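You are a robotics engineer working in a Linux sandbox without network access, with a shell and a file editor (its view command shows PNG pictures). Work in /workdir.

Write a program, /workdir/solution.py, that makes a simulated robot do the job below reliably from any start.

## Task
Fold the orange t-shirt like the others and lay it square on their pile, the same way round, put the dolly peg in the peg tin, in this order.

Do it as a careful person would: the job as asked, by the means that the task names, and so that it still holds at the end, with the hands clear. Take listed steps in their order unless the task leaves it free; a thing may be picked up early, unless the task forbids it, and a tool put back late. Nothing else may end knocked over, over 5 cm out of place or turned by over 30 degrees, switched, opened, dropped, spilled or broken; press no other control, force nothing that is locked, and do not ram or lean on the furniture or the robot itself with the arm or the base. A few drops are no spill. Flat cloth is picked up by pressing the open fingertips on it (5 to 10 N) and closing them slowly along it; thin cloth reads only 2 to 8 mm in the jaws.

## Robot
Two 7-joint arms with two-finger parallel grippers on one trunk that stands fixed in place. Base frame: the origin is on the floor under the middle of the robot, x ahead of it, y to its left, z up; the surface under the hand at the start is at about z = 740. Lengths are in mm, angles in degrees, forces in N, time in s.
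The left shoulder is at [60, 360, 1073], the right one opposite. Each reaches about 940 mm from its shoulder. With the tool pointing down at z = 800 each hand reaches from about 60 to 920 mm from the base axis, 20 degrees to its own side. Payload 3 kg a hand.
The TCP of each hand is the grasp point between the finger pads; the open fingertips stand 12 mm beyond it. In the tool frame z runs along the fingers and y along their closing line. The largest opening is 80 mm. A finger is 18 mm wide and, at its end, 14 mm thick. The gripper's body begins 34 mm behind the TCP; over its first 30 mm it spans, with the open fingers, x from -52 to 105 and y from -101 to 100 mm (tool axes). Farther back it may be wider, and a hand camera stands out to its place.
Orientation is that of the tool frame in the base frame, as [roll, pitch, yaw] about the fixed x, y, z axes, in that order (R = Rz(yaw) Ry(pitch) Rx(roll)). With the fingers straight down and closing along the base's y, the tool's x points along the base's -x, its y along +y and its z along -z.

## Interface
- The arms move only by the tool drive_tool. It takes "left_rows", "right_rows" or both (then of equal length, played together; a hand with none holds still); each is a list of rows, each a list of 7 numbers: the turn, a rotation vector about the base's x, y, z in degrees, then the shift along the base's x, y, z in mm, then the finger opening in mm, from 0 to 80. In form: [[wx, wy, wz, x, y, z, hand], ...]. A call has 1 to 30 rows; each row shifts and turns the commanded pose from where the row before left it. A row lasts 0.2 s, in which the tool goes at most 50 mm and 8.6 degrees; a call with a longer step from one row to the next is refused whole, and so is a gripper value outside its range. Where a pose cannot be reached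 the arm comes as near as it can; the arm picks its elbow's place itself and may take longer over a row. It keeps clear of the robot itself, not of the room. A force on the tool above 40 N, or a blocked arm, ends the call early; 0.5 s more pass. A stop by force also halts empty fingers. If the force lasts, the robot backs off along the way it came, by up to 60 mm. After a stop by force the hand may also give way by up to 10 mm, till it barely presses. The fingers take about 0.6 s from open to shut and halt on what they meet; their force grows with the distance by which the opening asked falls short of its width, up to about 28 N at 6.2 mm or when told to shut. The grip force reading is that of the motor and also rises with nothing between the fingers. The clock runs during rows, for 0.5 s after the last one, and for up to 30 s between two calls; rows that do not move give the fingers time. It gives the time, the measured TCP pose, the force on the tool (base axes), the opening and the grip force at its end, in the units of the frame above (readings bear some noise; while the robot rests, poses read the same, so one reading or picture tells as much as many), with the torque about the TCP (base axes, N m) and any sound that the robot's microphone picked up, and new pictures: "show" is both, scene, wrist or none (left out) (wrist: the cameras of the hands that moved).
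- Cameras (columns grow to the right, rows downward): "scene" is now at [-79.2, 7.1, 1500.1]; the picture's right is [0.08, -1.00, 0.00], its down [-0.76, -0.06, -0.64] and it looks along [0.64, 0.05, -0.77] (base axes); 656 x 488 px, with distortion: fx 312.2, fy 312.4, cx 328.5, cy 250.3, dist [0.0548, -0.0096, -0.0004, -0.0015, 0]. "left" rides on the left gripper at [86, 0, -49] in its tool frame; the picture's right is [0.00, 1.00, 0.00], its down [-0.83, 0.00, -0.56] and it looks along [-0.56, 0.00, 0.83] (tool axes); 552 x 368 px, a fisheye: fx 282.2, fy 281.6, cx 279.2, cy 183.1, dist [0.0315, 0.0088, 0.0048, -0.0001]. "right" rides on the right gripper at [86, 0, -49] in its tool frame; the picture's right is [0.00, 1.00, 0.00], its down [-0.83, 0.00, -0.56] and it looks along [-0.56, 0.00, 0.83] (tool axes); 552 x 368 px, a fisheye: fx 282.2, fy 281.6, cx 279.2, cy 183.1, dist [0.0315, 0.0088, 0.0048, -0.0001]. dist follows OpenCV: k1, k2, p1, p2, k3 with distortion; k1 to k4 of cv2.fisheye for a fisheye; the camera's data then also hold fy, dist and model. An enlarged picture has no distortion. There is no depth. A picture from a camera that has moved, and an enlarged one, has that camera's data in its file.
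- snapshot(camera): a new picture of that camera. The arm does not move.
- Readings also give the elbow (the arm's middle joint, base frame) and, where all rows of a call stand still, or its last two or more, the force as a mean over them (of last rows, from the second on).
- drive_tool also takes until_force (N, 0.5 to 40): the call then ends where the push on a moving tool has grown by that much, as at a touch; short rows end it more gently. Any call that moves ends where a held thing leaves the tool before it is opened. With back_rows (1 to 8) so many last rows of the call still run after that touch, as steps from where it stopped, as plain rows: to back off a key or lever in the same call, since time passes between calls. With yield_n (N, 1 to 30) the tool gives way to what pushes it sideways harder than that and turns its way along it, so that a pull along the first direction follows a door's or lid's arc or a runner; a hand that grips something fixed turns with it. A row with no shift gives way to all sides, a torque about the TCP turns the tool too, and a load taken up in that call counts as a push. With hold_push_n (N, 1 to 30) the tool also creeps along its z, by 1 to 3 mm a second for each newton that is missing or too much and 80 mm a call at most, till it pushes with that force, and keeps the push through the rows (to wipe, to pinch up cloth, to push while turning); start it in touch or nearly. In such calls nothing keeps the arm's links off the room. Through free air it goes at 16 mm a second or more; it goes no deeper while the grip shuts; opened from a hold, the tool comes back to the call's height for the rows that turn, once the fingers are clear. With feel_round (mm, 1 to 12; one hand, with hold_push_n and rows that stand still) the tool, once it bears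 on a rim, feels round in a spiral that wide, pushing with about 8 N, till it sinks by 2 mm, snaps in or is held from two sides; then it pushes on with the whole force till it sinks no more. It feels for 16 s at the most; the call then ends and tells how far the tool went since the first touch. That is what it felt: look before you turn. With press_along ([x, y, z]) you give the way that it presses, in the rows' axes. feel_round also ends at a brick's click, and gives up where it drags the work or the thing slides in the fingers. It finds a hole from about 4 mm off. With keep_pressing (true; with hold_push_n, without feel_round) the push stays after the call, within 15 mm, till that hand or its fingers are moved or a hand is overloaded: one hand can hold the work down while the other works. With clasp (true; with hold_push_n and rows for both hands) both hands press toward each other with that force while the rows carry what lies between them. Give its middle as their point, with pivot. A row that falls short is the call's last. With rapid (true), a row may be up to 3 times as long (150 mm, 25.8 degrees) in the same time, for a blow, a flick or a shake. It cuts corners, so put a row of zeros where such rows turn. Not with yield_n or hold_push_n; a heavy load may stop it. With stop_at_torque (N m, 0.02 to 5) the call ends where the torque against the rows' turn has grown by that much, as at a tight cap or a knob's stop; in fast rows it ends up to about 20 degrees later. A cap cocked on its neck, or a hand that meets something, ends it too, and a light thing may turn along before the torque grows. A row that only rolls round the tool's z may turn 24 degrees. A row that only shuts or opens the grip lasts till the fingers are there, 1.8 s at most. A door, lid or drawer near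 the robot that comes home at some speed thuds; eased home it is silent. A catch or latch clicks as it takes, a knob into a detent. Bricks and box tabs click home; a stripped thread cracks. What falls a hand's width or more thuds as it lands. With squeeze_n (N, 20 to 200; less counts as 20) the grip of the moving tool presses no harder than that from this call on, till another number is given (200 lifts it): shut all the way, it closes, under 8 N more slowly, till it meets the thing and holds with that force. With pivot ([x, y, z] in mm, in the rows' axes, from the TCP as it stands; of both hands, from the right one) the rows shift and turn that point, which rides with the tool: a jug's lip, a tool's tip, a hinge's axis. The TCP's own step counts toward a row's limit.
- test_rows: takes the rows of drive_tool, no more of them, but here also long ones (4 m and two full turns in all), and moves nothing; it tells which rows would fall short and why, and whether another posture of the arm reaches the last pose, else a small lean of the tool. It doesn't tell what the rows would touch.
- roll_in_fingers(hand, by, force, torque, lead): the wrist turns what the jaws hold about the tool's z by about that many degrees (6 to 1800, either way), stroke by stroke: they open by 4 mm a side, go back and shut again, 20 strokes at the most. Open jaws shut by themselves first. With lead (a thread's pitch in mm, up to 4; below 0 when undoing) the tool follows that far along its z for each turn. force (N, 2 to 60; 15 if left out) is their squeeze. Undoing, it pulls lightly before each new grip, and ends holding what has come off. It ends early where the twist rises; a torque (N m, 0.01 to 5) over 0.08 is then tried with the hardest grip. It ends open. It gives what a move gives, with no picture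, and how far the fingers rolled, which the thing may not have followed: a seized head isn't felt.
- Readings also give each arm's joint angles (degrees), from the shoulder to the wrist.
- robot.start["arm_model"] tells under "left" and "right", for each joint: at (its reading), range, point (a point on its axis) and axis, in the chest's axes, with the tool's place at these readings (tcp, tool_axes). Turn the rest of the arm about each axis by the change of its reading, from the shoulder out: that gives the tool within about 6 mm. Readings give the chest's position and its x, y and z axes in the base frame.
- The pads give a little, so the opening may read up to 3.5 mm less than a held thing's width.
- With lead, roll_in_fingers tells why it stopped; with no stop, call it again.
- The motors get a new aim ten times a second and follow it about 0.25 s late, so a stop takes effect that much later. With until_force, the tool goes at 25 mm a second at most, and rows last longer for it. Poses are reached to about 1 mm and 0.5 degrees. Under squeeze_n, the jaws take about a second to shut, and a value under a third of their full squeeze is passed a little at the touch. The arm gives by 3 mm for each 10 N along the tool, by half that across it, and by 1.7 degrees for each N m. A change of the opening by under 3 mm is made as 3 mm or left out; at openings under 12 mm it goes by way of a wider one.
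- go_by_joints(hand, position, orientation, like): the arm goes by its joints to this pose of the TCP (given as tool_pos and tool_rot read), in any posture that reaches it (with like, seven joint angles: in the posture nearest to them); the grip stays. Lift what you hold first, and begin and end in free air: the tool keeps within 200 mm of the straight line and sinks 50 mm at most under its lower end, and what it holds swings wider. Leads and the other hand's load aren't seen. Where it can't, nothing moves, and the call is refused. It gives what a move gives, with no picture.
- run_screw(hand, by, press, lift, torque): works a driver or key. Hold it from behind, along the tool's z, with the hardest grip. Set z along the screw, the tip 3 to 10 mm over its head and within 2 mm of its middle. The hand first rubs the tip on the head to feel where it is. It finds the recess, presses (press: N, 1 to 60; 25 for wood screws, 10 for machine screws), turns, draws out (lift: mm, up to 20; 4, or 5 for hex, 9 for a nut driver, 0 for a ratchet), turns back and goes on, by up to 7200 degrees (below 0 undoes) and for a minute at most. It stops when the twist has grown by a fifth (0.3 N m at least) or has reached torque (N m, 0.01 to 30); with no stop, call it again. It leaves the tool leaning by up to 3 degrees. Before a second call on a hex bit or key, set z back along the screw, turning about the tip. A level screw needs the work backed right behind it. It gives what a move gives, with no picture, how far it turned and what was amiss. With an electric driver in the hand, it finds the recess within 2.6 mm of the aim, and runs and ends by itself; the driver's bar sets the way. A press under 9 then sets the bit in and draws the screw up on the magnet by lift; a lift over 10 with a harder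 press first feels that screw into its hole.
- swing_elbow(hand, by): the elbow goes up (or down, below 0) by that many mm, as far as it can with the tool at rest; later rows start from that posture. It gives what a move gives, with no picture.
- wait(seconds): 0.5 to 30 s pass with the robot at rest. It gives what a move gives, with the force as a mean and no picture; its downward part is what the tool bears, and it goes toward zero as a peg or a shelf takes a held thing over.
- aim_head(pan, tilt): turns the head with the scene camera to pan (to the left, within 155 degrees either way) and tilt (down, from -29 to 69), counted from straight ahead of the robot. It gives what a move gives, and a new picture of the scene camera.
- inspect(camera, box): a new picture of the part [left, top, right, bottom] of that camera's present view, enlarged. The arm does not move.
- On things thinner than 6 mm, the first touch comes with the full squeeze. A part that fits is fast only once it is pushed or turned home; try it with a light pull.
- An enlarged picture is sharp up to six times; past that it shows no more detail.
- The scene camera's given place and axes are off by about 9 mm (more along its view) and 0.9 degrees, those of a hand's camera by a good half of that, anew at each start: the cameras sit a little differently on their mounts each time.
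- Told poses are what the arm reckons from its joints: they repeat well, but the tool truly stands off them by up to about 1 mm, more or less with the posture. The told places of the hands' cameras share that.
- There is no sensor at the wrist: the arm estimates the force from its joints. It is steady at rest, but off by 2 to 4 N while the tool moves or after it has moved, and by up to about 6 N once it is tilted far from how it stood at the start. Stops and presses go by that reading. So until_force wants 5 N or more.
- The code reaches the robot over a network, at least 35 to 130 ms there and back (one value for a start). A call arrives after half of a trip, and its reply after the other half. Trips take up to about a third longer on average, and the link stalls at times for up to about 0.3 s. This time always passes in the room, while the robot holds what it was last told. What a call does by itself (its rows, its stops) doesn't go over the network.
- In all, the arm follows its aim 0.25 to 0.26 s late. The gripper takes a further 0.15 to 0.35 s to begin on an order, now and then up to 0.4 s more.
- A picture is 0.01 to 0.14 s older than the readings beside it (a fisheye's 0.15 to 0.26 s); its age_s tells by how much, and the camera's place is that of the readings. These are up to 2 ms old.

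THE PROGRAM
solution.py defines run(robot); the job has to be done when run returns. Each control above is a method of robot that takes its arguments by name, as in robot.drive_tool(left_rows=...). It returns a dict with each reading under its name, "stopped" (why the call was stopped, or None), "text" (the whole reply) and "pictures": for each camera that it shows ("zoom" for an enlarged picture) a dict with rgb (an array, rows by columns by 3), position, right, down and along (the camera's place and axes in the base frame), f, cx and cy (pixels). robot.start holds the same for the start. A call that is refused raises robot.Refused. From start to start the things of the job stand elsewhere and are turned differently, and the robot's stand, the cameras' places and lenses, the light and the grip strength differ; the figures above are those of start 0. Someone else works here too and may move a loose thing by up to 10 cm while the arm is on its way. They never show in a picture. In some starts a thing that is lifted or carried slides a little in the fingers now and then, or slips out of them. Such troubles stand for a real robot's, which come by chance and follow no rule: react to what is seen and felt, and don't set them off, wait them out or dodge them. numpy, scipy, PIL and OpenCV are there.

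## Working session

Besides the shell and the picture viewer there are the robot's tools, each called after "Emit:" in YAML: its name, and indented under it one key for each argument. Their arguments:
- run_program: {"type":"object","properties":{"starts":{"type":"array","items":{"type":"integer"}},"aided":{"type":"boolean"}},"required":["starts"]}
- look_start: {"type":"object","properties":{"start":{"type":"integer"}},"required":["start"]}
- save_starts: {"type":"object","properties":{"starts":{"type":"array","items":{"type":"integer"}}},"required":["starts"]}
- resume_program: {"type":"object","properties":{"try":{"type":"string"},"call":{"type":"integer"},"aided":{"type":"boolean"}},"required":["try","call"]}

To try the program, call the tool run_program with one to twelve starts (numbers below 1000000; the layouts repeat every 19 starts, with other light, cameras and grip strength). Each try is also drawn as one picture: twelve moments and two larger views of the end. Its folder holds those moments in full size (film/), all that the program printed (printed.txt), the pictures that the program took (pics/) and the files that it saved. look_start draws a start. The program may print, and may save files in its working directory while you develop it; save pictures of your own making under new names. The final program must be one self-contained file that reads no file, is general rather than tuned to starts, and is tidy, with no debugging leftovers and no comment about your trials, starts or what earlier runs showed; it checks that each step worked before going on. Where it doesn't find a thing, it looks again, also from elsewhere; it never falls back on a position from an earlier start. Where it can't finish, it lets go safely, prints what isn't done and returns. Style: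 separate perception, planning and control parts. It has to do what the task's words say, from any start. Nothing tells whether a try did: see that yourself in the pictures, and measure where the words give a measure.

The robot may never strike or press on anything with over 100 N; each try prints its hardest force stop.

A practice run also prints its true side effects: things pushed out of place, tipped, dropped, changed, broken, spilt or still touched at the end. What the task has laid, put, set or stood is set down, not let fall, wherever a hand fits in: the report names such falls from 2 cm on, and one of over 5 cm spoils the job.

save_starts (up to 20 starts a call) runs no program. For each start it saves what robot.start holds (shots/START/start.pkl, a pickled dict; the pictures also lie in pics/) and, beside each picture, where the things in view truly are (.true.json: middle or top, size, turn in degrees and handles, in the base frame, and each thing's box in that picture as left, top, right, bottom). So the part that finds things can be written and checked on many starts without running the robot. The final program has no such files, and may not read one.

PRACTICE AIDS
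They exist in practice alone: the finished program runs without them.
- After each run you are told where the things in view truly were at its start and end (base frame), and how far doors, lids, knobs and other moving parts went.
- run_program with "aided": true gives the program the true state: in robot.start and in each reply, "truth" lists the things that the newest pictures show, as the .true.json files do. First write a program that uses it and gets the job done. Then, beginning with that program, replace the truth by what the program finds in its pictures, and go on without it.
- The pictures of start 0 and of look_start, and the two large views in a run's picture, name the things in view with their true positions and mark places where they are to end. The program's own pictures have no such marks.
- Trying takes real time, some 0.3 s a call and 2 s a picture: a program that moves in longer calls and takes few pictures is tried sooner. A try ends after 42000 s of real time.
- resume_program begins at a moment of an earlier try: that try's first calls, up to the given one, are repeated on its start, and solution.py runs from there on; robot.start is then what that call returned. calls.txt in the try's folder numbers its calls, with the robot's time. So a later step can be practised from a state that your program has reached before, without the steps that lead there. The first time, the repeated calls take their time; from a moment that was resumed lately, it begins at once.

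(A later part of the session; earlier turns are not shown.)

View /workdir/pics/a.png

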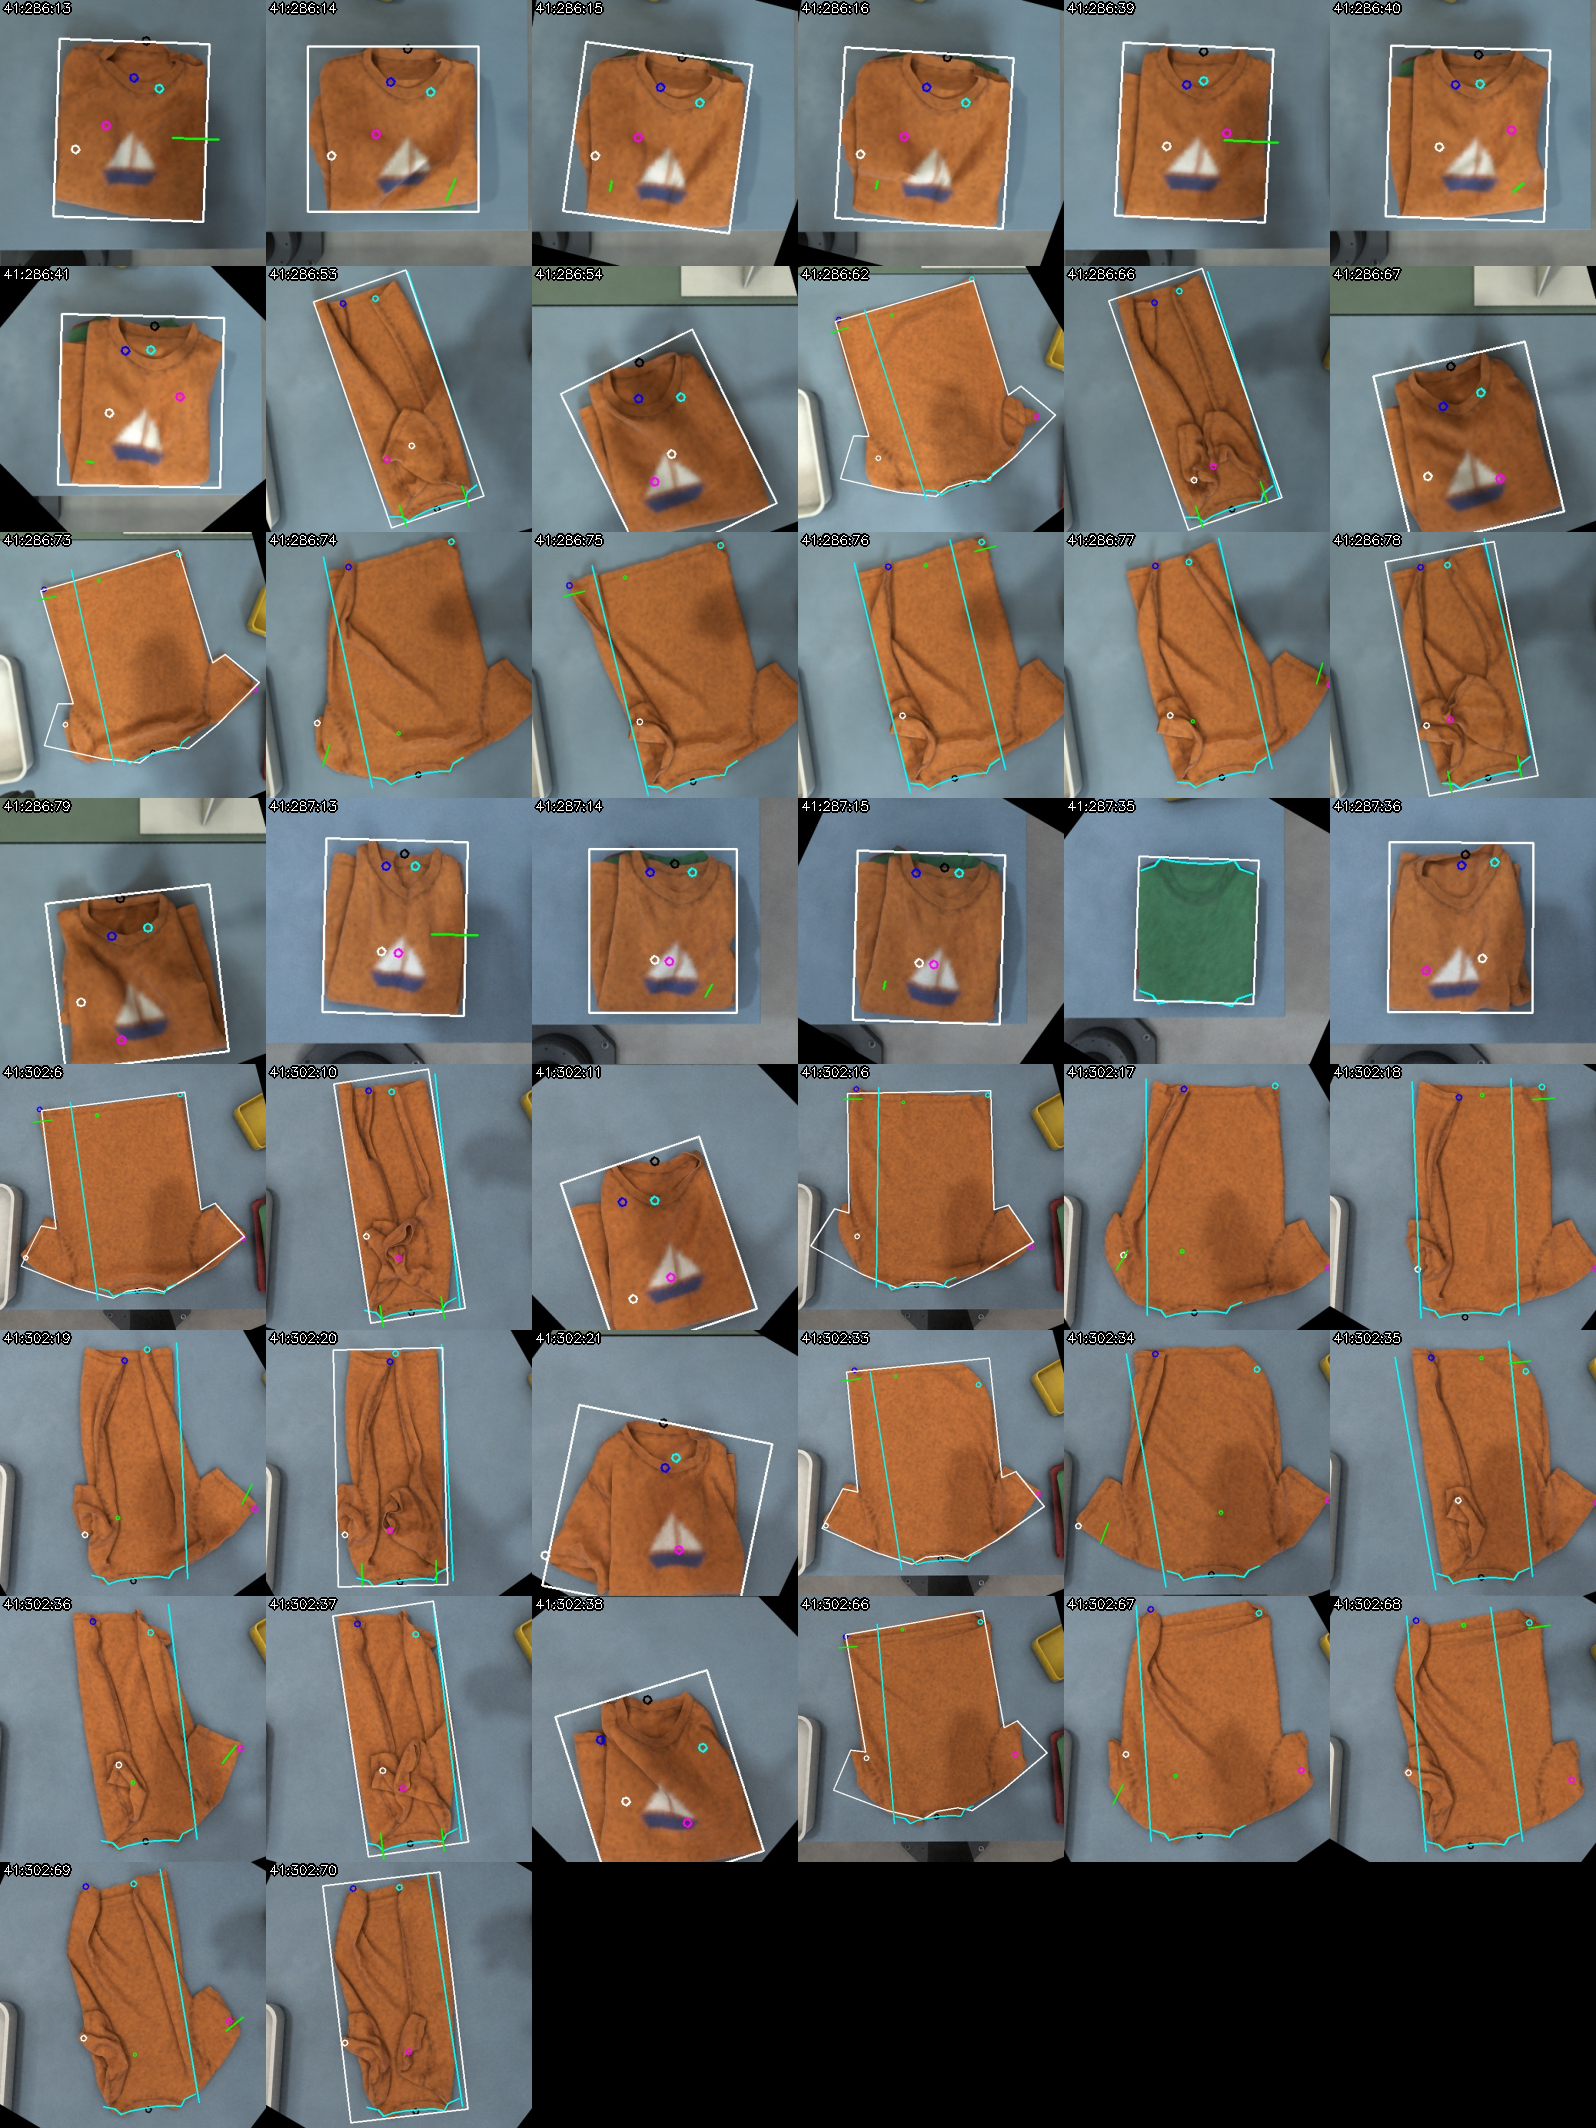

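```bash
cd /workdir && wc -l src/*.py && cat src/a_common.py src/c1_plan.py src/c2_fold.py
```

```text
   87 src/a_common.py
  122 src/b1_view.py
  145 src/b2_things.py
  221 src/b3_shirt.py
  105 src/b4_slab.py
  305 src/c1_plan.py
  160 src/c2_fold.py
  219 src/d1_arms.py
  142 src/e1_unfold.py
  250 src/e2_fold.py
 1756 total
"""Fold the orange t-shirt, lay it on the pile of folded shirts, then put the dolly peg in its tin.

Lengths are in mm and angles in degrees, in the base frame. A hand's pose is the vector
[x, y, z, yaw, lean_x, lean_y]: the fingers point down, turned by yaw, and the top of the
hand leans toward (lean_x, lean_y) by that vector's length.
"""
import itertools
from collections import namedtuple
from contextlib import contextmanager, suppress

import cv2
import numpy as np
from scipy import ndimage, optimize, stats
from scipy.spatial.transform import Rotation

TABLE = 740.0
PILE_TOP, TIN_FLOOR, TIN_RIM = TABLE + 42.0, TABLE + 4.0, TABLE + 30.0
PEG_LENGTH, PEG_WIDTH, PEG_OPENING = 100.0, 16.0, 32.0
HANDS = ('left', 'right')
SIDE = {'left': 1.0, 'right': -1.0}
OTHER = {'left': 'right', 'right': 'left'}
DOWN = np.diag([-1.0, 1.0, -1.0])
OPEN = 80.0
# After so many seconds the shirt is not begun anew.
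PATIENCE = 5400.0
# The hands' cameras: place and axes in the tool frame, and their pictures in pixels.
CAMERA = np.array([86.0, 0.0, -49.0])
CAMERA_AXES = np.array([[0.0, 1.0, 0.0], [-0.83, 0.0, -0.56], [-0.56, 0.0, 0.83]])
PICTURE_SIZE, FOCAL_LENGTH, OVEREXPOSED = np.array([552, 368]), 282.0, 240.0


class Setback(Exception):
    """A step did not work; the job lets go, looks again and goes on from what it sees."""


def unit(angle):
    return np.array([np.cos(np.radians(angle)), np.sin(np.radians(angle))])


def heading(vector):
    return np.degrees(np.arctan2(vector[1], vector[0]))


def wrap(angle, period=360.0):
    return (angle + period / 2) % period - period / 2


def length(vectors):
    return np.linalg.norm(vectors, axis=-1)


def turned(points, angle):
    c, s = unit(angle)
    return np.asarray(points, float) @ np.array([[c, s], [-s, c]])


def cheapest(options):
    """Of tuples that begin with a cost, the rest of the one that costs least."""
    return min(options, key=lambda option: option[0])[1:]


def make_pose(point, z, yaw, lean=(0.0, 0.0)):
    return np.array([point[0], point[1], z, yaw, lean[0], lean[1]], float)


def at_height(pose, z):
    return make_pose(pose, z, pose[3], pose[4:])


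def tool_axes(pose):
    lean = Rotation.from_rotvec([-pose[5], pose[4], 0.0], degrees=True)
    return (lean * Rotation.from_euler('z', pose[3], degrees=True)).as_matrix() @ DOWN


class Frame(namedtuple('Frame', 'origin angle')):
    """A place and a direction on the table."""

    def to_table(self, points):
        return self.origin + turned(points, self.angle)

    def from_table(self, points):
        return turned(np.asarray(points) - self.origin, -self.angle)

    def corners(self, size):
        return self.to_table(np.array([(1, 1), (1, -1), (-1, -1), (-1, 1)]) * size / 2)


# ======================================================================================
# Planning
# ======================================================================================

SHOULDER = {hand: np.array([60.0, 360.0 * side, 1073.0]) for hand, side in SIDE.items()}
UPPER_ARM, FOREARM, WRIST_BACK, WRIST_ASIDE = 326.6, 392.8, 207.0, 88.0
LEAST_STRETCH, MOST_STRETCH, ARM_RADIUS, ARM_ROOM = 245.0, 703.0, 52.0, 38.0
YAW_RANGE = 145.0
THING_HEIGHT, MOST_OVERREACH = 58.0, 35.0
HOP_Z, TRAVEL_Z = TABLE + 90.0, TABLE + 290.0
PARKING = {hand: make_pose((300.0, 600.0 * side), TABLE + 320, -45.0 * side) for hand, side in SIDE.items()}
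# In the tool frame: the underside of the gripper's body and of its camera, and the wrist above them.
BODY = np.array([(x, y, -34.0) for x in range(-34, 35, 17) for y in range(-100, 101, 25)]
                + [(x, y, -34.0) for x in (-52, 52, 70, 88, 105) for y in (-24, 0, 24)]
                + [(x, y, -220.0) for x, y in 55 * unit(np.arange(0, 360, 45)).T])

Pinch = namedtuple('Pinch', 'pose slide width cost')


def yaw_middle(hand, point):
    """The yaw at which the wrist's last joint stands in the middle of its range."""
    return heading(point[:2] - SHOULDER[hand][:2]) - 45.0 * SIDE[hand]


def within_wrist(hand, point, yaw):
    middle = yaw_middle(hand, point)
    return middle + wrap(yaw - middle)


def wrist_of(hand, pose):
    """The middle of the wrist, and the direction of its hinge toward the other arm."""
    along = tool_axes(pose)[:, 2]
    flange = pose[:3] - WRIST_BACK * along
    hinge = np.cross(along, flange - SHOULDER[hand])
    hinge /= length(hinge)
    return flange - WRIST_ASIDE * np.cross(hinge, along), hinge * SIDE[hand]


def stretch_of(hand, pose):
    return length(wrist_of(hand, pose)[0] - SHOULDER[hand])


def in_reach(hand, pose):
    return (LEAST_STRETCH <= stretch_of(hand, pose) <= MOST_STRETCH
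            and abs(pose[3] - yaw_middle(hand, pose)) <= YAW_RANGE)


def eased(hand, pose):
    """The pose turned into the wrist's range, and leaning to or from the shoulder as far as its reach needs."""
    pose = pose.copy()
    middle = yaw_middle(hand, pose)
    pose[3] = np.clip(pose[3], middle - YAW_RANGE + 1, middle + YAW_RANGE - 1)
    step = unit(heading(SHOULDER[hand][:2] - pose[:2])) * (2.0 if stretch_of(hand, pose) > FOREARM else -2.0)
    while length(pose[4:]) < 54 and not in_reach(hand, pose):
        pose[4:] += step
    return pose


def posture(hand, pose):
    """Roughly the joint angles with which the arm holds a pose with its elbow up, and the place of that elbow."""
    reach = wrist_of(hand, pose)[0] - SHOULDER[hand]
    span, bearing = length(reach), heading(reach)
    cosines = [(UPPER_ARM ** 2 + a ** 2 - b ** 2) / (2 * UPPER_ARM * a) for a, b in ((span, FOREARM), (FOREARM, span))]
    at_shoulder, at_elbow = np.degrees(np.arccos(np.clip(cosines, -1, 1)))
    slant = heading((reach[2], length(reach[:2]))) - at_shoulder
    upper, elbow = slant - 14.6, 206.8 - at_elbow
    angles = [-SIDE[hand] * bearing, upper, 0.0, elbow, 0.0, 180 - upper - elbow + pose[4:] @ unit(bearing),
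              SIDE[hand] * (pose[3] - bearing)]
    up, out = UPPER_ARM * unit(slant)
    return angles, SHOULDER[hand] + (*(out * unit(bearing)), up)


def arm_balls(hand, pose):
    """The middles of a row of balls that covers the forearm and the hand."""
    (wrist, hinge), elbow = wrist_of(hand, pose), posture(hand, pose)[1]
    in_hand = [(0, 0, -240), (0, 0, -140), (0, 55, -70), (0, -55, -70), (60, 0, -70)]
    return np.vstack([np.linspace(elbow, wrist + 80 * hinge, 5), wrist, in_base(pose, in_hand)])


def gap_between(balls, others):
    return length(balls[:, None] - others).min() - 2 * ARM_RADIUS


def arm_gap(poses):
    return gap_between(*itertools.starmap(arm_balls, poses.items()))


def parted(poses, gap, lean=0.0, shift=0.0):
    """Both hands' poses, leaning or shifted apart in steps of that size till the arms keep a gap.

    Far from the robot neither hand shifts ahead, and near it neither shifts back.
    """
    away = unit(heading(poses['left'] - poses['right']))
    back = np.copysign(away[0], (poses['left'][0] + poses['right'][0]) / 2 - 500)
    steps = {hand: make_pose(shift * (side * away - (back, 0)), 0.0, 0.0, side * lean * away)
             for hand, side in SIDE.items()}
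    for count in range(9):
        apart = {hand: eased(hand, poses[hand] + count * steps[hand]) for hand in HANDS}
        if arm_gap(apart) > gap:
            break
    return apart


def plan_going_on(ways, poses):
    """The rest of the ways from where a move fell short, with the hands leaning apart up to their last poses."""
    lean = make_pose((0, 0), 0, 0, 6 * unit(heading(poses['left'] - poses['right'])))
    passed = np.argmin(sum(length((way - poses[hand])[:, :3]) for hand, way in ways.items()))
    return {hand: [pose + SIDE[hand] * lean for pose in (poses[hand], *way[passed + 1:-1])] + way[-1:]
            for hand, way in ways.items()}


def in_base(pose, points):
    return pose[:3] + np.asarray(points) @ tool_axes(pose).T


def fingertips(pose, width):
    return in_base(pose, [(x, side * (width / 2 + 14), 10) for x in (-9, 9) for side in (-1, 1)])


def is_clear(pose, width, table, headroom=14.0):
    """Whether the hand keeps off the table with its body, and off what stands on and behind it altogether."""
    body = in_base(pose, BODY)
    points = np.vstack([body, fingertips(pose, width)])
    return body[:, 2].min() > TABLE + headroom and table.overreach(body) < MOST_OVERREACH and all(
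        np.all(table.clearance(points[points[:, 2] < top, :2], tall) > 12)
        for top, tall in ((TIN_RIM + 8, False), (TABLE + THING_HEIGHT, True)))


def plan_letting_go(hand, pose, table):
    """The pose brought within reach, drawn back and raised till the hand's body is off the cloth and other things."""
    pose = eased(hand, pose)
    pose[0] -= max(table.overreach(in_base(pose, BODY)) + 15 - MOST_OVERREACH, 0)
    while pose[2] < HOP_Z and not is_clear(eased(hand, pose), 28.0, table, headroom=38.0):
        pose = at_height(pose, pose[2] + 3)
    return eased(hand, pose)


def plan_setting_down(hand, way, table):
    """A way with its last stretch kept off what stands on the table."""
    return way[:-1] + [plan_letting_go(hand, pose, table) for pose in np.linspace(*way[-2:], 5)[2:]]


def camera_pose(point, height, yaw, lean=24.0):
    """The pose that holds the hand's camera over a point; at this lean it looks straight down past the fingers."""
    pose = make_pose(point, TABLE + height, yaw, lean * unit(yaw))
    pose[:3] -= tool_axes(pose) @ CAMERA
    return pose


def plan_look(hand, point, height, yaw_now):
    """A pose from which the hand's camera sees a point from above, or from as near there as it gets."""
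    easy = SHOULDER[hand][:2] + (450.0, 0.0)
    for share in np.linspace(0, 1, 21):
        for yaw in sorted(range(-270, 271, 15), key=lambda yaw: abs(yaw - yaw_now)):
            pose = camera_pose(point + share * (easy - point), height, yaw)
            if in_reach(hand, pose):
                return pose
    raise Setback('there is no pose to look from')


def picture_box(pose, point, radius):
    """The part of the hand camera's picture that shows a circle on the table."""
    circle = np.column_stack([point + radius * unit(np.arange(0, 360, 15)).T, np.full(24, TABLE)])
    rays = ((circle - pose[:3]) @ tool_axes(pose) - CAMERA) @ CAMERA_AXES.T
    across = length(rays[:, :2])[:, None]
    pixels = PICTURE_SIZE / 2 + FOCAL_LENGTH * rays[:, :2] / across * np.arctan2(across, rays[:, 2:])
    pixels = np.clip(pixels, 0, PICTURE_SIZE - 1)
    return [int(value) for value in (*pixels.min(0), *pixels.max(0))]


def make_pinch(hand, spot, closing, flip, lean, width=40.0, tilt=1.5):
    """A pinch of an edge: the inner finger stays on the cloth at the spot, the outer one scoops the edge up to it.

    The tilt lowers the outer finger, but not onto the table, where it would jam as it slides.
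    """
    slide = (width / 2 - 4) * unit(closing)
    pose = make_pose(spot - width / 2 * unit(closing), TABLE + 12, within_wrist(hand, spot, closing + flip),
                     lean * unit(closing + 90) - tilt * unit(closing))
    return Pinch(pose, slide, width, 0.0)


def plan_upright_pinch(hand, spot, closing, **style):
    """A pinch where nothing is in the hand's way."""
    flip = min((-90, 90), key=lambda flip: abs(wrap(closing + flip - yaw_middle(hand, spot))))
    return make_pinch(hand, spot, closing, flip, 0, **style)


def possible_pinches(hand, edge, depth, table, yaw_wanted, swivel, **style):
    """The pinches of an edge that are within reach and clear of other things, the handiest first."""
    spot = edge.point + depth * unit(edge.inward)
    options = []
    for turn, flip, lean in itertools.product(range(-swivel, swivel + 1, 15), (-90, 90), range(-30, 31, 3)):
        pinch = make_pinch(hand, spot, edge.inward + turn, flip, lean, **style)
        twist = 0.05 * abs(pinch.pose[3] - yaw_wanted) + 0.1 * abs(pinch.pose[3] - yaw_middle(hand, spot))
        options.append(pinch._replace(cost=abs(turn) + 1.5 * abs(lean) + twist))
    for pinch in sorted(options, key=lambda pinch: pinch.cost):
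        ends = pinch.pose, pinch.pose + np.r_[pinch.slide, np.zeros(4)]
        if all(in_reach(hand, pose) and is_clear(pose, pinch.width, table, headroom=9.0) for pose in ends):
            yield pinch


def plan_pinch(hand, edge, depth, table, yaw_wanted, swivel):
    return next(possible_pinches(hand, edge, depth, table, yaw_wanted, swivel), None)


def plan_two_pinches(edges, table, swivel, room=ARM_ROOM, **style):
    """Ever deeper pinches of two edges by the left and the right hand, with the cameras turned outward."""
    outward = {hand: wrap(heading(edges[0].point - edges[1].point) - 90) - 90 * side for hand, side in SIDE.items()}
    plans = []
    for depth in (26, 34, 42):
        lefts, rights = ([pinch for pinch in possible_pinches(hand, edge, depth, table, outward[hand], swivel, **style)
                          if abs(pinch.pose[3] - outward[hand]) < 90] for hand, edge in zip(HANDS, edges))
        balls = [arm_balls('right', right.pose) for right in rights]
        options = []
        for left in lefts:
            own = arm_balls('left', left.pose)
            options += [(left.cost + right.cost + 2 * max(room - gap, 0), left, right)
                        for right, others in zip(rights, balls) if (gap := gap_between(own, others)) > 14]
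        if not options:
            break
        plans.append(dict(zip(HANDS, cheapest(options))))
    return plans


def plan_lane(table):
    """Where to spread the shirt: the frame's origin is at the collar and its x runs to the hem."""
    def along_lane(shape):
        points = np.concatenate([np.linspace(a, b, 5) for a, b in zip(shape, np.roll(shape, -1, 0))])
        return points * (-1, 1) + (SHIRT_LENGTH, 0)

    def lack(have, want):
        return np.maximum(want - have, 0) ** 2

    origins = Grid((220, -650), (620, 450), 10.0).points.reshape(-1, 1, 2)
    best = []
    for angle in range(-30, 31, 3):
        trunk, whole = (origins + turned(along_lane(shape), angle) for shape in (TRUNK, SHIRT))
        cost = 20 * lack(table.inset(trunk).min(1), 25) + lack(table.clearance(trunk).min(1), 80)
        cost += lack(table.clearance(whole).min(1), 40) + 2.5 * angle ** 2
        for hand, side in SIDE.items():
            near, far = (length(origins[:, 0] + turned((along, 75 * side), angle) - SHOULDER[hand][:2])
                         for along in (20, SHIRT_LENGTH))
            cost += 10 * lack(near, 330) + 0.1 * lack(740, far) + 2 * lack(830, far)
        best.append((cost.min(), origins[np.argmin(cost), 0], float(angle)))
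    return Frame(*cheapest(best))


def away_from(place):
    return lambda point: -length(point - place)


def near_corners(liked, other):
    """Which tip to hang the shirt from, given two pairs of corners on the wearer's right and left.

    With the wearer's left side in the right hand, the shirt's back comes to lie on top.
    """
    return lambda point: 3 * np.min(length(np.vstack([liked, other]) - point) + (120, 0, 160, 40))


def plan_drawing_out(lane, yaw):
    """The right hand's first and last poses for drawing the hanging shirt out, its end within the left hand's reach."""
    less = np.clip(length(lane.to_table((200, 0)) - SHOULDER['left'][:2]) - 720, 0, 100)
    return (make_pose(lane.to_table((250, 180 + less / 3)), TABLE + 550, yaw),
            make_pose(lane.to_table((150, less - 320)), TABLE + 230, yaw))


class Pair(namedtuple('Pair', 'lane yaws span')):
    """Both hands abreast of the lane."""

    def at(self, along, z, aside=0.0):
        """The hands' poses, leaning apart where the arms would meet."""
        return parted({hand: make_pose(self.lane.to_table((along, aside + side * self.span / 2)), z, self.yaws[hand])
                       for hand, side in SIDE.items()}, 15.0, lean=3.0)


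def plan_laying_away(pair, table):
    """The hands' first and last poses for laying the hanging shirt down away from the robot."""
    def cost(place):
        ends = pair.lane.to_table(np.add(place, [(0, pair.span / 2), (0, -pair.span / 2)]))
        reach = length(pair.lane.to_table(np.add(place, (-235, 0))) - SHOULDER['left'][:2])
        return (0.2 * length(np.subtract(place, (385, 0))) + 0.5 * max(reach - 820, 0)
                + max(table.overreach(ends) + 80, 0) - min(table.clearance(ends).min(), 50))

    if pair.span < 400:
        return pair.at(-20, TABLE + 450), pair.at(415, TABLE + 32)
    along, aside = min(itertools.product(range(345, 416, 10), range(-40, 81, 10)), key=cost)
    return pair.at(along - 365, TABLE + 350, aside), pair.at(along, TABLE + 32, aside)


def plan_laying_toward(pair):
    """The hands' first and last poses for laying the hanging shirt down toward the robot."""
    for along in range(540, 400, -10):
        first = pair.at(along, TABLE + 425)
        if all(in_reach(hand, first[hand]) for hand in HANDS):
            break
    return first, pair.at(60, TABLE + 26)


def plan_drawing(first, last, count=6):
    """A way that lays hanging cloth down behind the hand: level at first, then ever steeper."""
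    shares = np.linspace(0, 1, count + 1)
    return [at_height(first + share * (last - first), first[2] + share ** 1.25 * (last[2] - first[2]))
            for share in shares]


Flap = namedtuple('Flap', 'edge target arch')
FLAP_DEPTH = 24.0


def sleeve_end(points, beyond):
    """Where the sleeve reaches out farthest, in points along and out from the shirt's middle."""
    along, out = points.T
    return points[np.argmax(out - 2 * np.maximum(np.abs(along - 112) - 20, 0) - 1e3 * (out < beyond))]


def plan_flap(outline, frame, side, half_width, flat):
    """What is to be turned onto the shirt's back next on one side: the hem's corner, the sleeve or nothing.

    Flat is the outline, in the shirt's frame, from before any of it was turned over.
    """
    points = frame.from_table(outline) * (1, side)
    along, out = points.T
    hem = along[np.abs(out) < 60].max(initial=0)
    if out[along > hem - 70].max(initial=0) > half_width + 20:
        corner = points[np.argmax(along + out)]
        tip = points[np.argmax(out - 5 * np.abs(along - corner[0] + 22))]
        place, reach, crease = hem - 22, HEM[1], half_width - 4
    elif out[along < 200].max(initial=0) > half_width + 30:
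        tip = sleeve_end(points, half_width + 28)
        place, reach = sleeve_end(flat * (1, side), half_width + 28)
        place, reach, crease = max(place, tip[0]) - 15, min(reach, tip[1] + 35, CUFF[1] + 3), half_width - 3
    else:
        return None
    swing = reach - FLAP_DEPTH - crease
    target = frame.to_table((place, side * (crease - swing)))
    return Flap(Edge(frame.to_table(tip * (1, side)), frame.angle - 90 * side), target, 0.65 * swing)


def plan_arch(first, last, arch, count=7):
    """A way over half an ellipse."""
    return [first + (last - first) * (1 - cos) / 2 + (0, 0, arch * sin, 0, 0, 0)
            for cos, sin in unit(np.linspace(0, 180, count + 1)[1:]).T]


def plan_flap_hand(flap, depth, table, yaws):
    """The hand that turns a flap over most easily, its pinch and the pose at which it lets go; or None."""
    options = []
    for hand in HANDS:
        pinch = plan_pinch(hand, flap.edge, depth, table, yaws[hand], swivel=60)
        if pinch:
            inward = unit(flap.edge.inward)
            swivel = wrap(heading(pinch.slide) - flap.edge.inward)
            target = flap.target - (depth - FLAP_DEPTH + 0.15 * abs(swivel)) * inward
            wanted = make_pose(target, TABLE + 38, pinch.pose[3] - swivel, 10 * inward)
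            last = plan_letting_go(hand, wanted, table)
            options.append((pinch.cost + 1.5 * length(last - wanted), hand, pinch, last))
    return cheapest(options) if options else None


def shoulder_edges(strip):
    """The edges beside the collar of a shirt whose sides are folded in, the left one first."""
    along, across = strip.frame.from_table(strip.outline).T
    edges = []
    for side in (1, -1):
        y = side * (reach_out(strip.outline, strip.frame, along.min() + 40, side) - 20)
        edges.append(Edge(strip.frame.to_table((along[np.abs(across - y) < 3].min(), y)), strip.frame.angle))
    return sorted(edges, key=lambda edge: -edge.point[1])


def plan_halving(strip, collar, offset, poses, table, pull=60.0, beyond=40.0):
    """The hands' ways: they pull the shirt toward its collar, then carry the shoulders over to just beyond the hem.

    The collar is to end by that offset to the left of the hem's middle.
    """
    frame = strip.frame
    places = {hand: frame.from_table(pose[:2]) for hand, pose in poses.items()}
    hem_middle = np.mean([side * reach_out(strip.outline, frame, strip.size[0] / 2 - 30, side) for side in (1, -1)])
    between = np.mean(list(places.values()), 0)[1]
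    aside = hem_middle + offset - np.clip(frame.from_table(collar)[1], between - 12, between + 12)
    ways = {hand: [] for hand in HANDS}
    for share, z in ((0, 45), (0.07, 85), (0.25, 140), (0.51, 180), (0.77, 140), (0.96, 75), (1, 38)):
        level = {hand: make_pose(frame.to_table((x - pull + share * (beyond - 2 * x), y + share * aside)),
                                 TABLE + z, poses[hand][3]) for hand, (x, y) in places.items()}
        for hand, pose in parted(level, 40.0 - 22.0 * share, lean=3.0).items():
            ways[hand].append(plan_letting_go(hand, pose, table))
    return ways


def plan_drawing_up(first, shirt, pile, side):
    """The way on which a hand lifts the folded shirt's edge over the pile and draws the rest up after it."""
    end = pile.to_table(shirt.from_table(first[:2]) - (0, 13 * side))
    yaw, way = first[3] + wrap(pile.angle - shirt.angle), length(first[:2] - end)
    return [make_pose(end + (first[:2] - end) * left / way, PILE_TOP + z, yaw)
            for left, z in ((way + 10, 28), (way - 5, 86), (68, 86), (12, 54), (0, 30))]


def plan_squaring(shirt, before, pile):
    """Where to press and how to push the corner at the fold that is most out of the shape the shirt had before."""
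    pushes = []
    for diagonal in unit(pile.angle + np.array([225, 135])).T:
        want, have = (outline[np.argsort(outline @ diagonal)[-15:]].mean(0)
                      for outline in (pile.to_table(before.frame.from_table(before.outline)), shirt.outline))
        pushes.append((-length(want - have), have - 36 * diagonal, want - have))
    return cheapest(pushes)


def clears_rim(pose, tin):
    """Whether the fingers are both within the tin or both outside it, and the hand's body keeps off it."""
    beyond, body = tin.beyond(fingertips(pose, PEG_OPENING)[:, :2]), in_base(pose, BODY)
    return (beyond.min() > 3 or beyond.max() < -5) and np.all(tin.beyond(body[body[:, 2] < TIN_RIM + 6, :2]) > 10)


def plan_peg_grips(hand, peg, tin, table):
    """The poses in which a hand can hold a peg that lies so, by how the peg then sits in the fingers."""
    grips = {}
    for along, flip, pitch in itertools.product((0, -24, 24), (0, 180), range(-30, 31, 6)):
        spot = peg.to_table((along, 0))
        floor, yaw = TIN_FLOOR if tin.beyond(spot) < 0 else TABLE, within_wrist(hand, spot, peg.angle + flip)
        for roll in (0, -6, 6, -12, 12, -18, 18):
            lean, height = turned((pitch, roll), peg.angle), 13.5 + 0.4 * abs(roll) + 0.08 * abs(pitch)
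            pose = make_pose(spot + (height - PEG_WIDTH / 2) * np.radians(lean), floor + height, yaw, lean)
            if in_reach(hand, pose) and clears_rim(pose, tin) and is_clear(pose, PEG_OPENING, table):
                twist = abs(yaw - yaw_middle(hand, pose))
                grips[along, flip, pitch] = abs(along) + abs(pitch) / 2 + 2 * abs(roll) + 0.03 * twist, pose
                break
    return grips


def peg_places(peg, tin, table):
    """Where the peg may be set down, with costs: in the tin, or on the table where both hands get at it."""
    for flip, turn in itertools.product((0, 180), (-15, 0, 15)):
        yield abs(turn), Frame(tin.frame.origin, tin.frame.angle + flip + turn)
    points = Grid((350, -400), (800, 400), 20.0).points.reshape(-1, 2)
    reach = np.max([length(points - SHOULDER[hand][:2]) for hand in HANDS], 0)
    room = np.minimum(table.room(points), tin.beyond(points))
    cost = 3 * np.maximum(150 - room, 0) + np.maximum(reach - 720, 0) + 0.1 * length(points - peg.origin)
    spot = points[np.argmin(cost)]
    if length(spot - peg.origin) > 40:
        for angle in range(0, 360, 30):
            yield 50 + 0.1 * abs(wrap(angle - peg.angle)), Frame(spot, angle)


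def plan_peg_move(peg, tin, table):
    """A hand and its poses to take the peg and to set it down."""
    options = []
    for hand in HANDS:
        takes = plan_peg_grips(hand, peg, tin, table)
        for extra, place in peg_places(peg, tin, table) if takes else ():
            options += [(extra + cost + takes[sit][0], hand, takes[sit][1], pose)
                        for sit, (cost, pose) in plan_peg_grips(hand, place, tin, table).items() if sit in takes]
    if not options:
        raise Setback('no hand gets at both the peg and its tin')
    return cheapest(options)


def plan_peg_way(first, last, table):
    """A low way from over one pose to over another, rising only over what is taller than the tin."""
    way = []
    for pose in np.linspace(first, last, 14):
        ends = pose[:2] + np.outer((-1, 0, 1), PEG_LENGTH / 2 * unit(pose[3]))
        blocked = table.clearance(ends, tall=True).min() < 15
        way.append(at_height(pose, pose[2] + (THING_HEIGHT + 10 if blocked else 38)))
    return way
```

```bash
cd /workdir && cat src/e2_fold.py
```

```text
class Folding:
    """Folds the spread shirt to the size of those on the pile: both sides onto its back, then in half."""

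    def __init__(self, bench, pile):
        self.bench, self.arms, self.eyes, self.table = bench, bench.arms, bench.eyes, bench.table
        self.pile = pile

    def run(self, cloth, frame):
        """Gives the frame of the folded shirt, with x toward its collar."""
        strip, collar = self.fold_sides(cloth, frame)
        if np.any(np.abs(strip.size - (SHIRT_LENGTH, self.pile.size[1])) > 30) or strip.fullness < 0.79:
            raise Setback("the shirt's sides are not folded in straight")
        self.halve(strip, collar)
        return Frame(strip.frame.to_table((strip.size[0] / 3, 0)), strip.frame.angle)

    def fold_sides(self, cloth, frame):
        """Turn both sides onto the back, first the one whose sleeve is spread less; gives the strip and its collar."""
        half_width, flat = self.pile.size[1] / 2, frame.from_table(cloth.outline)
        first = -1 if flat[:, 1].max() > 25 - flat[:, 1].min() else 1
        for side, other_half in ((first, HEM[1] - 4), (-first, half_width - 1)):
            for _ in range(4):
                skew = side * (other_half - reach_out(cloth.outline, frame, 370, -side))
                frame = Frame(frame.origin, frame.angle + heading((370, skew)))
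                flap = plan_flap(cloth.outline, frame, side, half_width, flat)
                if not flap:
                    break
                with self.bench.trying():
                    self.turn_over(flap)
                cloth = Cloth(self.eyes.look('right', frame.to_table((SHIRT_LENGTH / 2, 0)), 280, TABLE + 8))
                collar, miss = find_collar(cloth.outline, frame)
                if miss > 8:
                    raise Setback('the shirt has been dragged out of shape')
                frame = Frame(collar.origin, frame.angle)
        return Slab(cloth.outline, frame.angle), frame.origin

    def turn_over(self, flap):
        yaws = {hand: self.arms.pose(hand)[3] for hand in HANDS}
        plans = (plan_flap_hand(flap, FLAP_DEPTH + deeper, self.table, yaws) for deeper in (0, 8, 16, 26, 38))
        for hand, pinch, last in itertools.islice(filter(None, plans), 3):
            self.arms.pinch({hand: pinch}, thickness=2)
            if self.arms.holds(hand):
                self.arms.carry({hand: plan_arch(self.arms.pose(hand), last, flap.arch)})
                self.arms.release({hand: flap.edge.inward}, width=25.0)
                return
        raise Setback('a side of the shirt could not be pinched')

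    def halve(self, strip, collar):
        """Carry the shoulders over to the hem, a little away from the pile: the upper half slides toward it later."""
        edges = shoulder_edges(strip)
        for room in (ARM_ROOM, 1.6 * ARM_ROOM):
            with self.bench.trying():
                plans = (plan_two_pinches(edges, self.table, swivel, room, tilt=4.0) for swivel in (0, 30))
                self.arms.pinch_both(next(filter(None, plans), []), thickness=3)
                break
            self.arms.travel({})
        else:
            raise Setback("the shirt's shoulders could not be pinched")
        offset = 6 * np.sign(self.pile.frame.from_table(strip.frame.origin)[1])
        self.arms.carry(plan_halving(strip, collar, offset, self.arms.poses(), self.table))
        self.arms.release(dict.fromkeys(HANDS, strip.frame.angle), width=25.0)


class Stacking:
    """Slides the folded shirt beside the pile, draws it up onto the pile by its edge and squares it there."""

    GAP, ALL_LAYERS = 100.0, 5.8

    def __init__(self, bench):
        self.bench, self.arms, self.eyes, self.table = bench, bench.arms, bench.eyes, bench.table
        point = self.table.find_pile()
        self.hand = 'left' if point[1] > 0 else 'right'
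        self.pile = self.look_at_pile(point)

    def look_at_pile(self, point):
        sight = self.eyes.look(self.hand, point, 230, PILE_TOP - 4, height=440)
        return Slab(find_blob(sight.green, sight.grid, (25e3, 7e4), 'the pile of shirts')).collar_first()

    def look_at_shirt(self, frame, floor):
        """The folded shirt near a frame: its cloth and its shape."""
        cloth = Cloth(self.eyes.look(self.hand, frame.origin, 200, floor + 14, height=440))
        return cloth, Slab(cloth.outline, frame.angle)

    def judge(self, cloth, shirt, slack, on_pile=False):
        """The pile's top looks a little smaller than the pile is, and a shirt gets wider as it is drawn onto it."""
        faults = faults_of_fold(cloth, shirt, self.pile.size + ((9, 7) if on_pile else (11, 0)), slack)
        if faults:
            raise Setback('the shirt is not folded neatly: ' + ', '.join(faults))
        return shirt

    def run(self, frame, slack):
        shirt = self.judge(*self.look_at_shirt(frame, TABLE), 1.0)
        self.pile = pile = self.look_at_pile(self.pile.frame.origin)
        side = np.sign(pile.frame.from_table(shirt.frame.origin)[1])
        beside = Frame(pile.frame.to_table((0, side * (pile.size[1] + self.GAP))), pile.frame.angle)
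        for depth in (44, 54, 62):
            shirt = self.judge(*self.bring_to(beside, shirt), slack)
            if self.draw_up(shirt, side, depth):
                return self.square(shirt)
            shirt = self.look_at_shirt(shirt.frame, TABLE)[1]
        raise Setback('the folded shirt could not be pinched through all its layers')

    def bring_to(self, goal, shirt):
        """Slide the shirt over the table till it lies near a frame; gives how it is last seen."""
        for _ in range(3):
            turn = np.clip(wrap(goal.angle - shirt.frame.angle), -100, 100)
            then = Frame(goal.origin, shirt.frame.angle + turn)
            first, last = (frame.to_table((-12, 0)) for frame in (shirt.frame, then))
            self.push(first, last - first, shirt.frame.angle + 90, turn, TABLE, jaws=OPEN, force=8, step=20)
            cloth, shirt = self.look_at_shirt(then, TABLE)
            off = [*goal.from_table(shirt.frame.origin), wrap(shirt.frame.angle - goal.angle)]
            if np.all(np.abs(off) < (12, 25, 4)):
                break
        return cloth, shirt

    def square(self, before):
        """Push the corners that lag behind into their places, and see that the shirt lies neatly on the pile."""
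        cloth, shirt = self.look_at_shirt(self.pile.frame, PILE_TOP)
        for _ in range(3):
            spot, shift = plan_squaring(shirt, before, self.pile.frame)
            if length(shift) < 12:
                break
            self.push(spot, shift + 3 * unit(heading(shift)), heading(shift), 0.0, PILE_TOP, jaws=20.0, force=6, step=8)
            cloth, shirt = self.look_at_shirt(self.pile.frame, PILE_TOP)
        if edge_offset(self.judge(cloth, shirt, 1.0, on_pile=True), self.pile) > 24:
            raise Setback('the shirt does not lie square on the pile')

    def push(self, spot, shift, across, turn, floor, jaws, force, step):
        """Press the fingers on the folded shirt, side by side across a direction, and shift and turn them."""
        arms, hand = self.arms, self.hand
        middle = (yaw_middle(hand, spot) + yaw_middle(hand, spot + shift) - turn) / 2
        yaw = middle + wrap(across - middle, 180)
        arms.jaws[hand] = jaws
        arms.travel({hand: eased(hand, make_pose(spot, floor + 27, yaw))})
        arms.drive({hand: [[0.0] * 6 + [jaws]] * 8}, hold_push_n=force)
        arms.follow({hand: [eased(hand, make_pose(spot + shift, min(arms.pose(hand)[2], floor + 21), yaw + turn))]},
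                    step=step, rest=1, hold_push_n=force)

    def draw_up(self, shirt, side, depth):
        """Pinch the side that faces the pile and, if all layers are in the fingers, draw the shirt onto the pile."""
        hand, frame = self.hand, shirt.frame
        spot = frame.to_table((-8, -side * (reach_out(shirt.outline, frame, -8, -side) - depth)))
        closing = frame.angle + 90 * side
        self.arms.pinch({hand: plan_upright_pinch(hand, spot, closing, width=depth + 16.0, tilt=7.5)}, thickness=6)
        whole = self.arms.opening(hand) > self.ALL_LAYERS
        if whole:
            self.arms.carry({hand: plan_drawing_up(self.arms.pose(hand), frame, self.pile.frame, side)}, step=30)
        self.arms.release({hand: closing + 180}, width=40.0)
        return whole


class PegPutting:
    """Puts the dolly peg in its tin."""

    def __init__(self, bench):
        self.bench, self.arms, self.eyes, self.table = bench, bench.arms, bench.eyes, bench.table

    def run(self):
        """If the peg is not found, the table is surveyed again, and the tin, where it is hard to see from afar."""
        for attempt in range(5):
            with self.bench.trying():
                if attempt:
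                    self.table = self.eyes.survey()
                peg_place = tin_place = self.table.find_tin()
                with suppress(Setback):
                    peg_place = tin_place if attempt == 2 else self.table.find_peg()
                return self.work(peg_place, tin_place)
        raise Setback('the dolly peg is not in its tin')

    def work(self, peg_place, tin_place):
        """Move the peg till it is seen lying in the tin."""
        for _ in range(6):
            tin, peg = self.look_at_tin(tin_place), self.look_at_peg(peg_place)
            if lies_in(peg, tin):
                return
            self.table.leave_out(peg.corners((PEG_LENGTH + 40, PEG_WIDTH + 40)), tin.frame.corners(tin.size + 60))
            hand, take, put = plan_peg_move(peg, tin, self.table)
            with self.bench.trying():
                self.take(hand, take)
                self.bring(hand, take, put, tin)
            peg_place, tin_place = self.arms.pose(hand)[:2], tin.frame.origin
        raise Setback('the dolly peg does not come to lie in its tin')

    def look(self, point, z):
        sight = self.eyes.look('left' if point[1] > 0 else 'right', point, 190, z, height=380)
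        self.table.update(sight)
        return sight

    def look_at_tin(self, point):
        sight = self.look(point, TIN_RIM)
        return Slab(find_blob(sight.yellow, sight.grid, (6e3, 4e4), 'the peg tin'))

    def look_at_peg(self, point):
        sight = self.look(point, TABLE + PEG_WIDTH / 2)
        masks = [sight.wood & (sight.greenness < limit) for limit in (0.13, 0.10, 0.08)]
        return find_peg(masks, sight.bare | sight.yellow, sight.grid)

    def take(self, hand, pose):
        self.arms.jaws[hand] = PEG_OPENING
        self.arms.travel({hand: at_height(pose, pose[2] + 34)})
        self.arms.follow({hand: [pose]}, step=6, until_force=8)
        self.arms.jaws[hand] = 0.0
        self.arms.drive({hand: [[0.0] * 7]})
        if abs(self.arms.opening(hand) - PEG_WIDTH) > 7:
            self.open_and_rise(hand)
            raise Setback('the fingers have missed the peg')

    def bring(self, hand, first, last, tin):
        """Carry the peg to a pose and set it down; if that is in the tin and the tin has gone, carry it back."""
        self.arms.carry({hand: plan_peg_way(first, last, self.table)})
        if tin.beyond(last[:2]) < 0:
            if not is_in_place(tin, self.eyes.glance(hand, tin.frame.origin, 130, TIN_RIM)):
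                first, last = last, first
                self.arms.carry({hand: plan_peg_way(first, last, self.table)})
        self.arms.follow({hand: [last]}, step=6, until_force=6)
        self.open_and_rise(hand)

    def open_and_rise(self, hand):
        self.arms.jaws[hand] = PEG_OPENING
        self.arms.drive({hand: [[0, 0, 0, 0, 0, up, PEG_OPENING] for up in (0, 0, 20, 45)]})


def put_shirt_on_pile(bench):
    """Spread, fold and stack the shirt; whenever the outcome is not neat, begin again from where it lies."""
    stacking, spreading = Stacking(bench), Spreading(bench)
    with bench.trying():
        spreading.open_up(bench.table.find_shirt())
    for attempt in range(12):
        with bench.trying():
            return stacking.run(Folding(bench, stacking.pile).run(*spreading.run()), slack=min(0.2 * attempt, 1.0))
        if bench.arms.reading['t'] > PATIENCE:
            break
    raise Setback('the orange shirt does not lie neatly folded on the pile')


def run(robot):
    try:
        bench = Bench(robot)
    except Setback as setback:
        print(f'Not done: neither the shirt nor the peg, because {setback}')
        return
    for step in (put_shirt_on_pile, lambda bench: PegPutting(bench).run()):
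        try:
            step(bench)
        except Setback as setback:
            bench.let_go()
            print(f'Not done: {setback}')
            with suppress(Setback):
                bench.table = bench.eyes.survey()
    with suppress(Setback):
        bench.arms.travel({})
```

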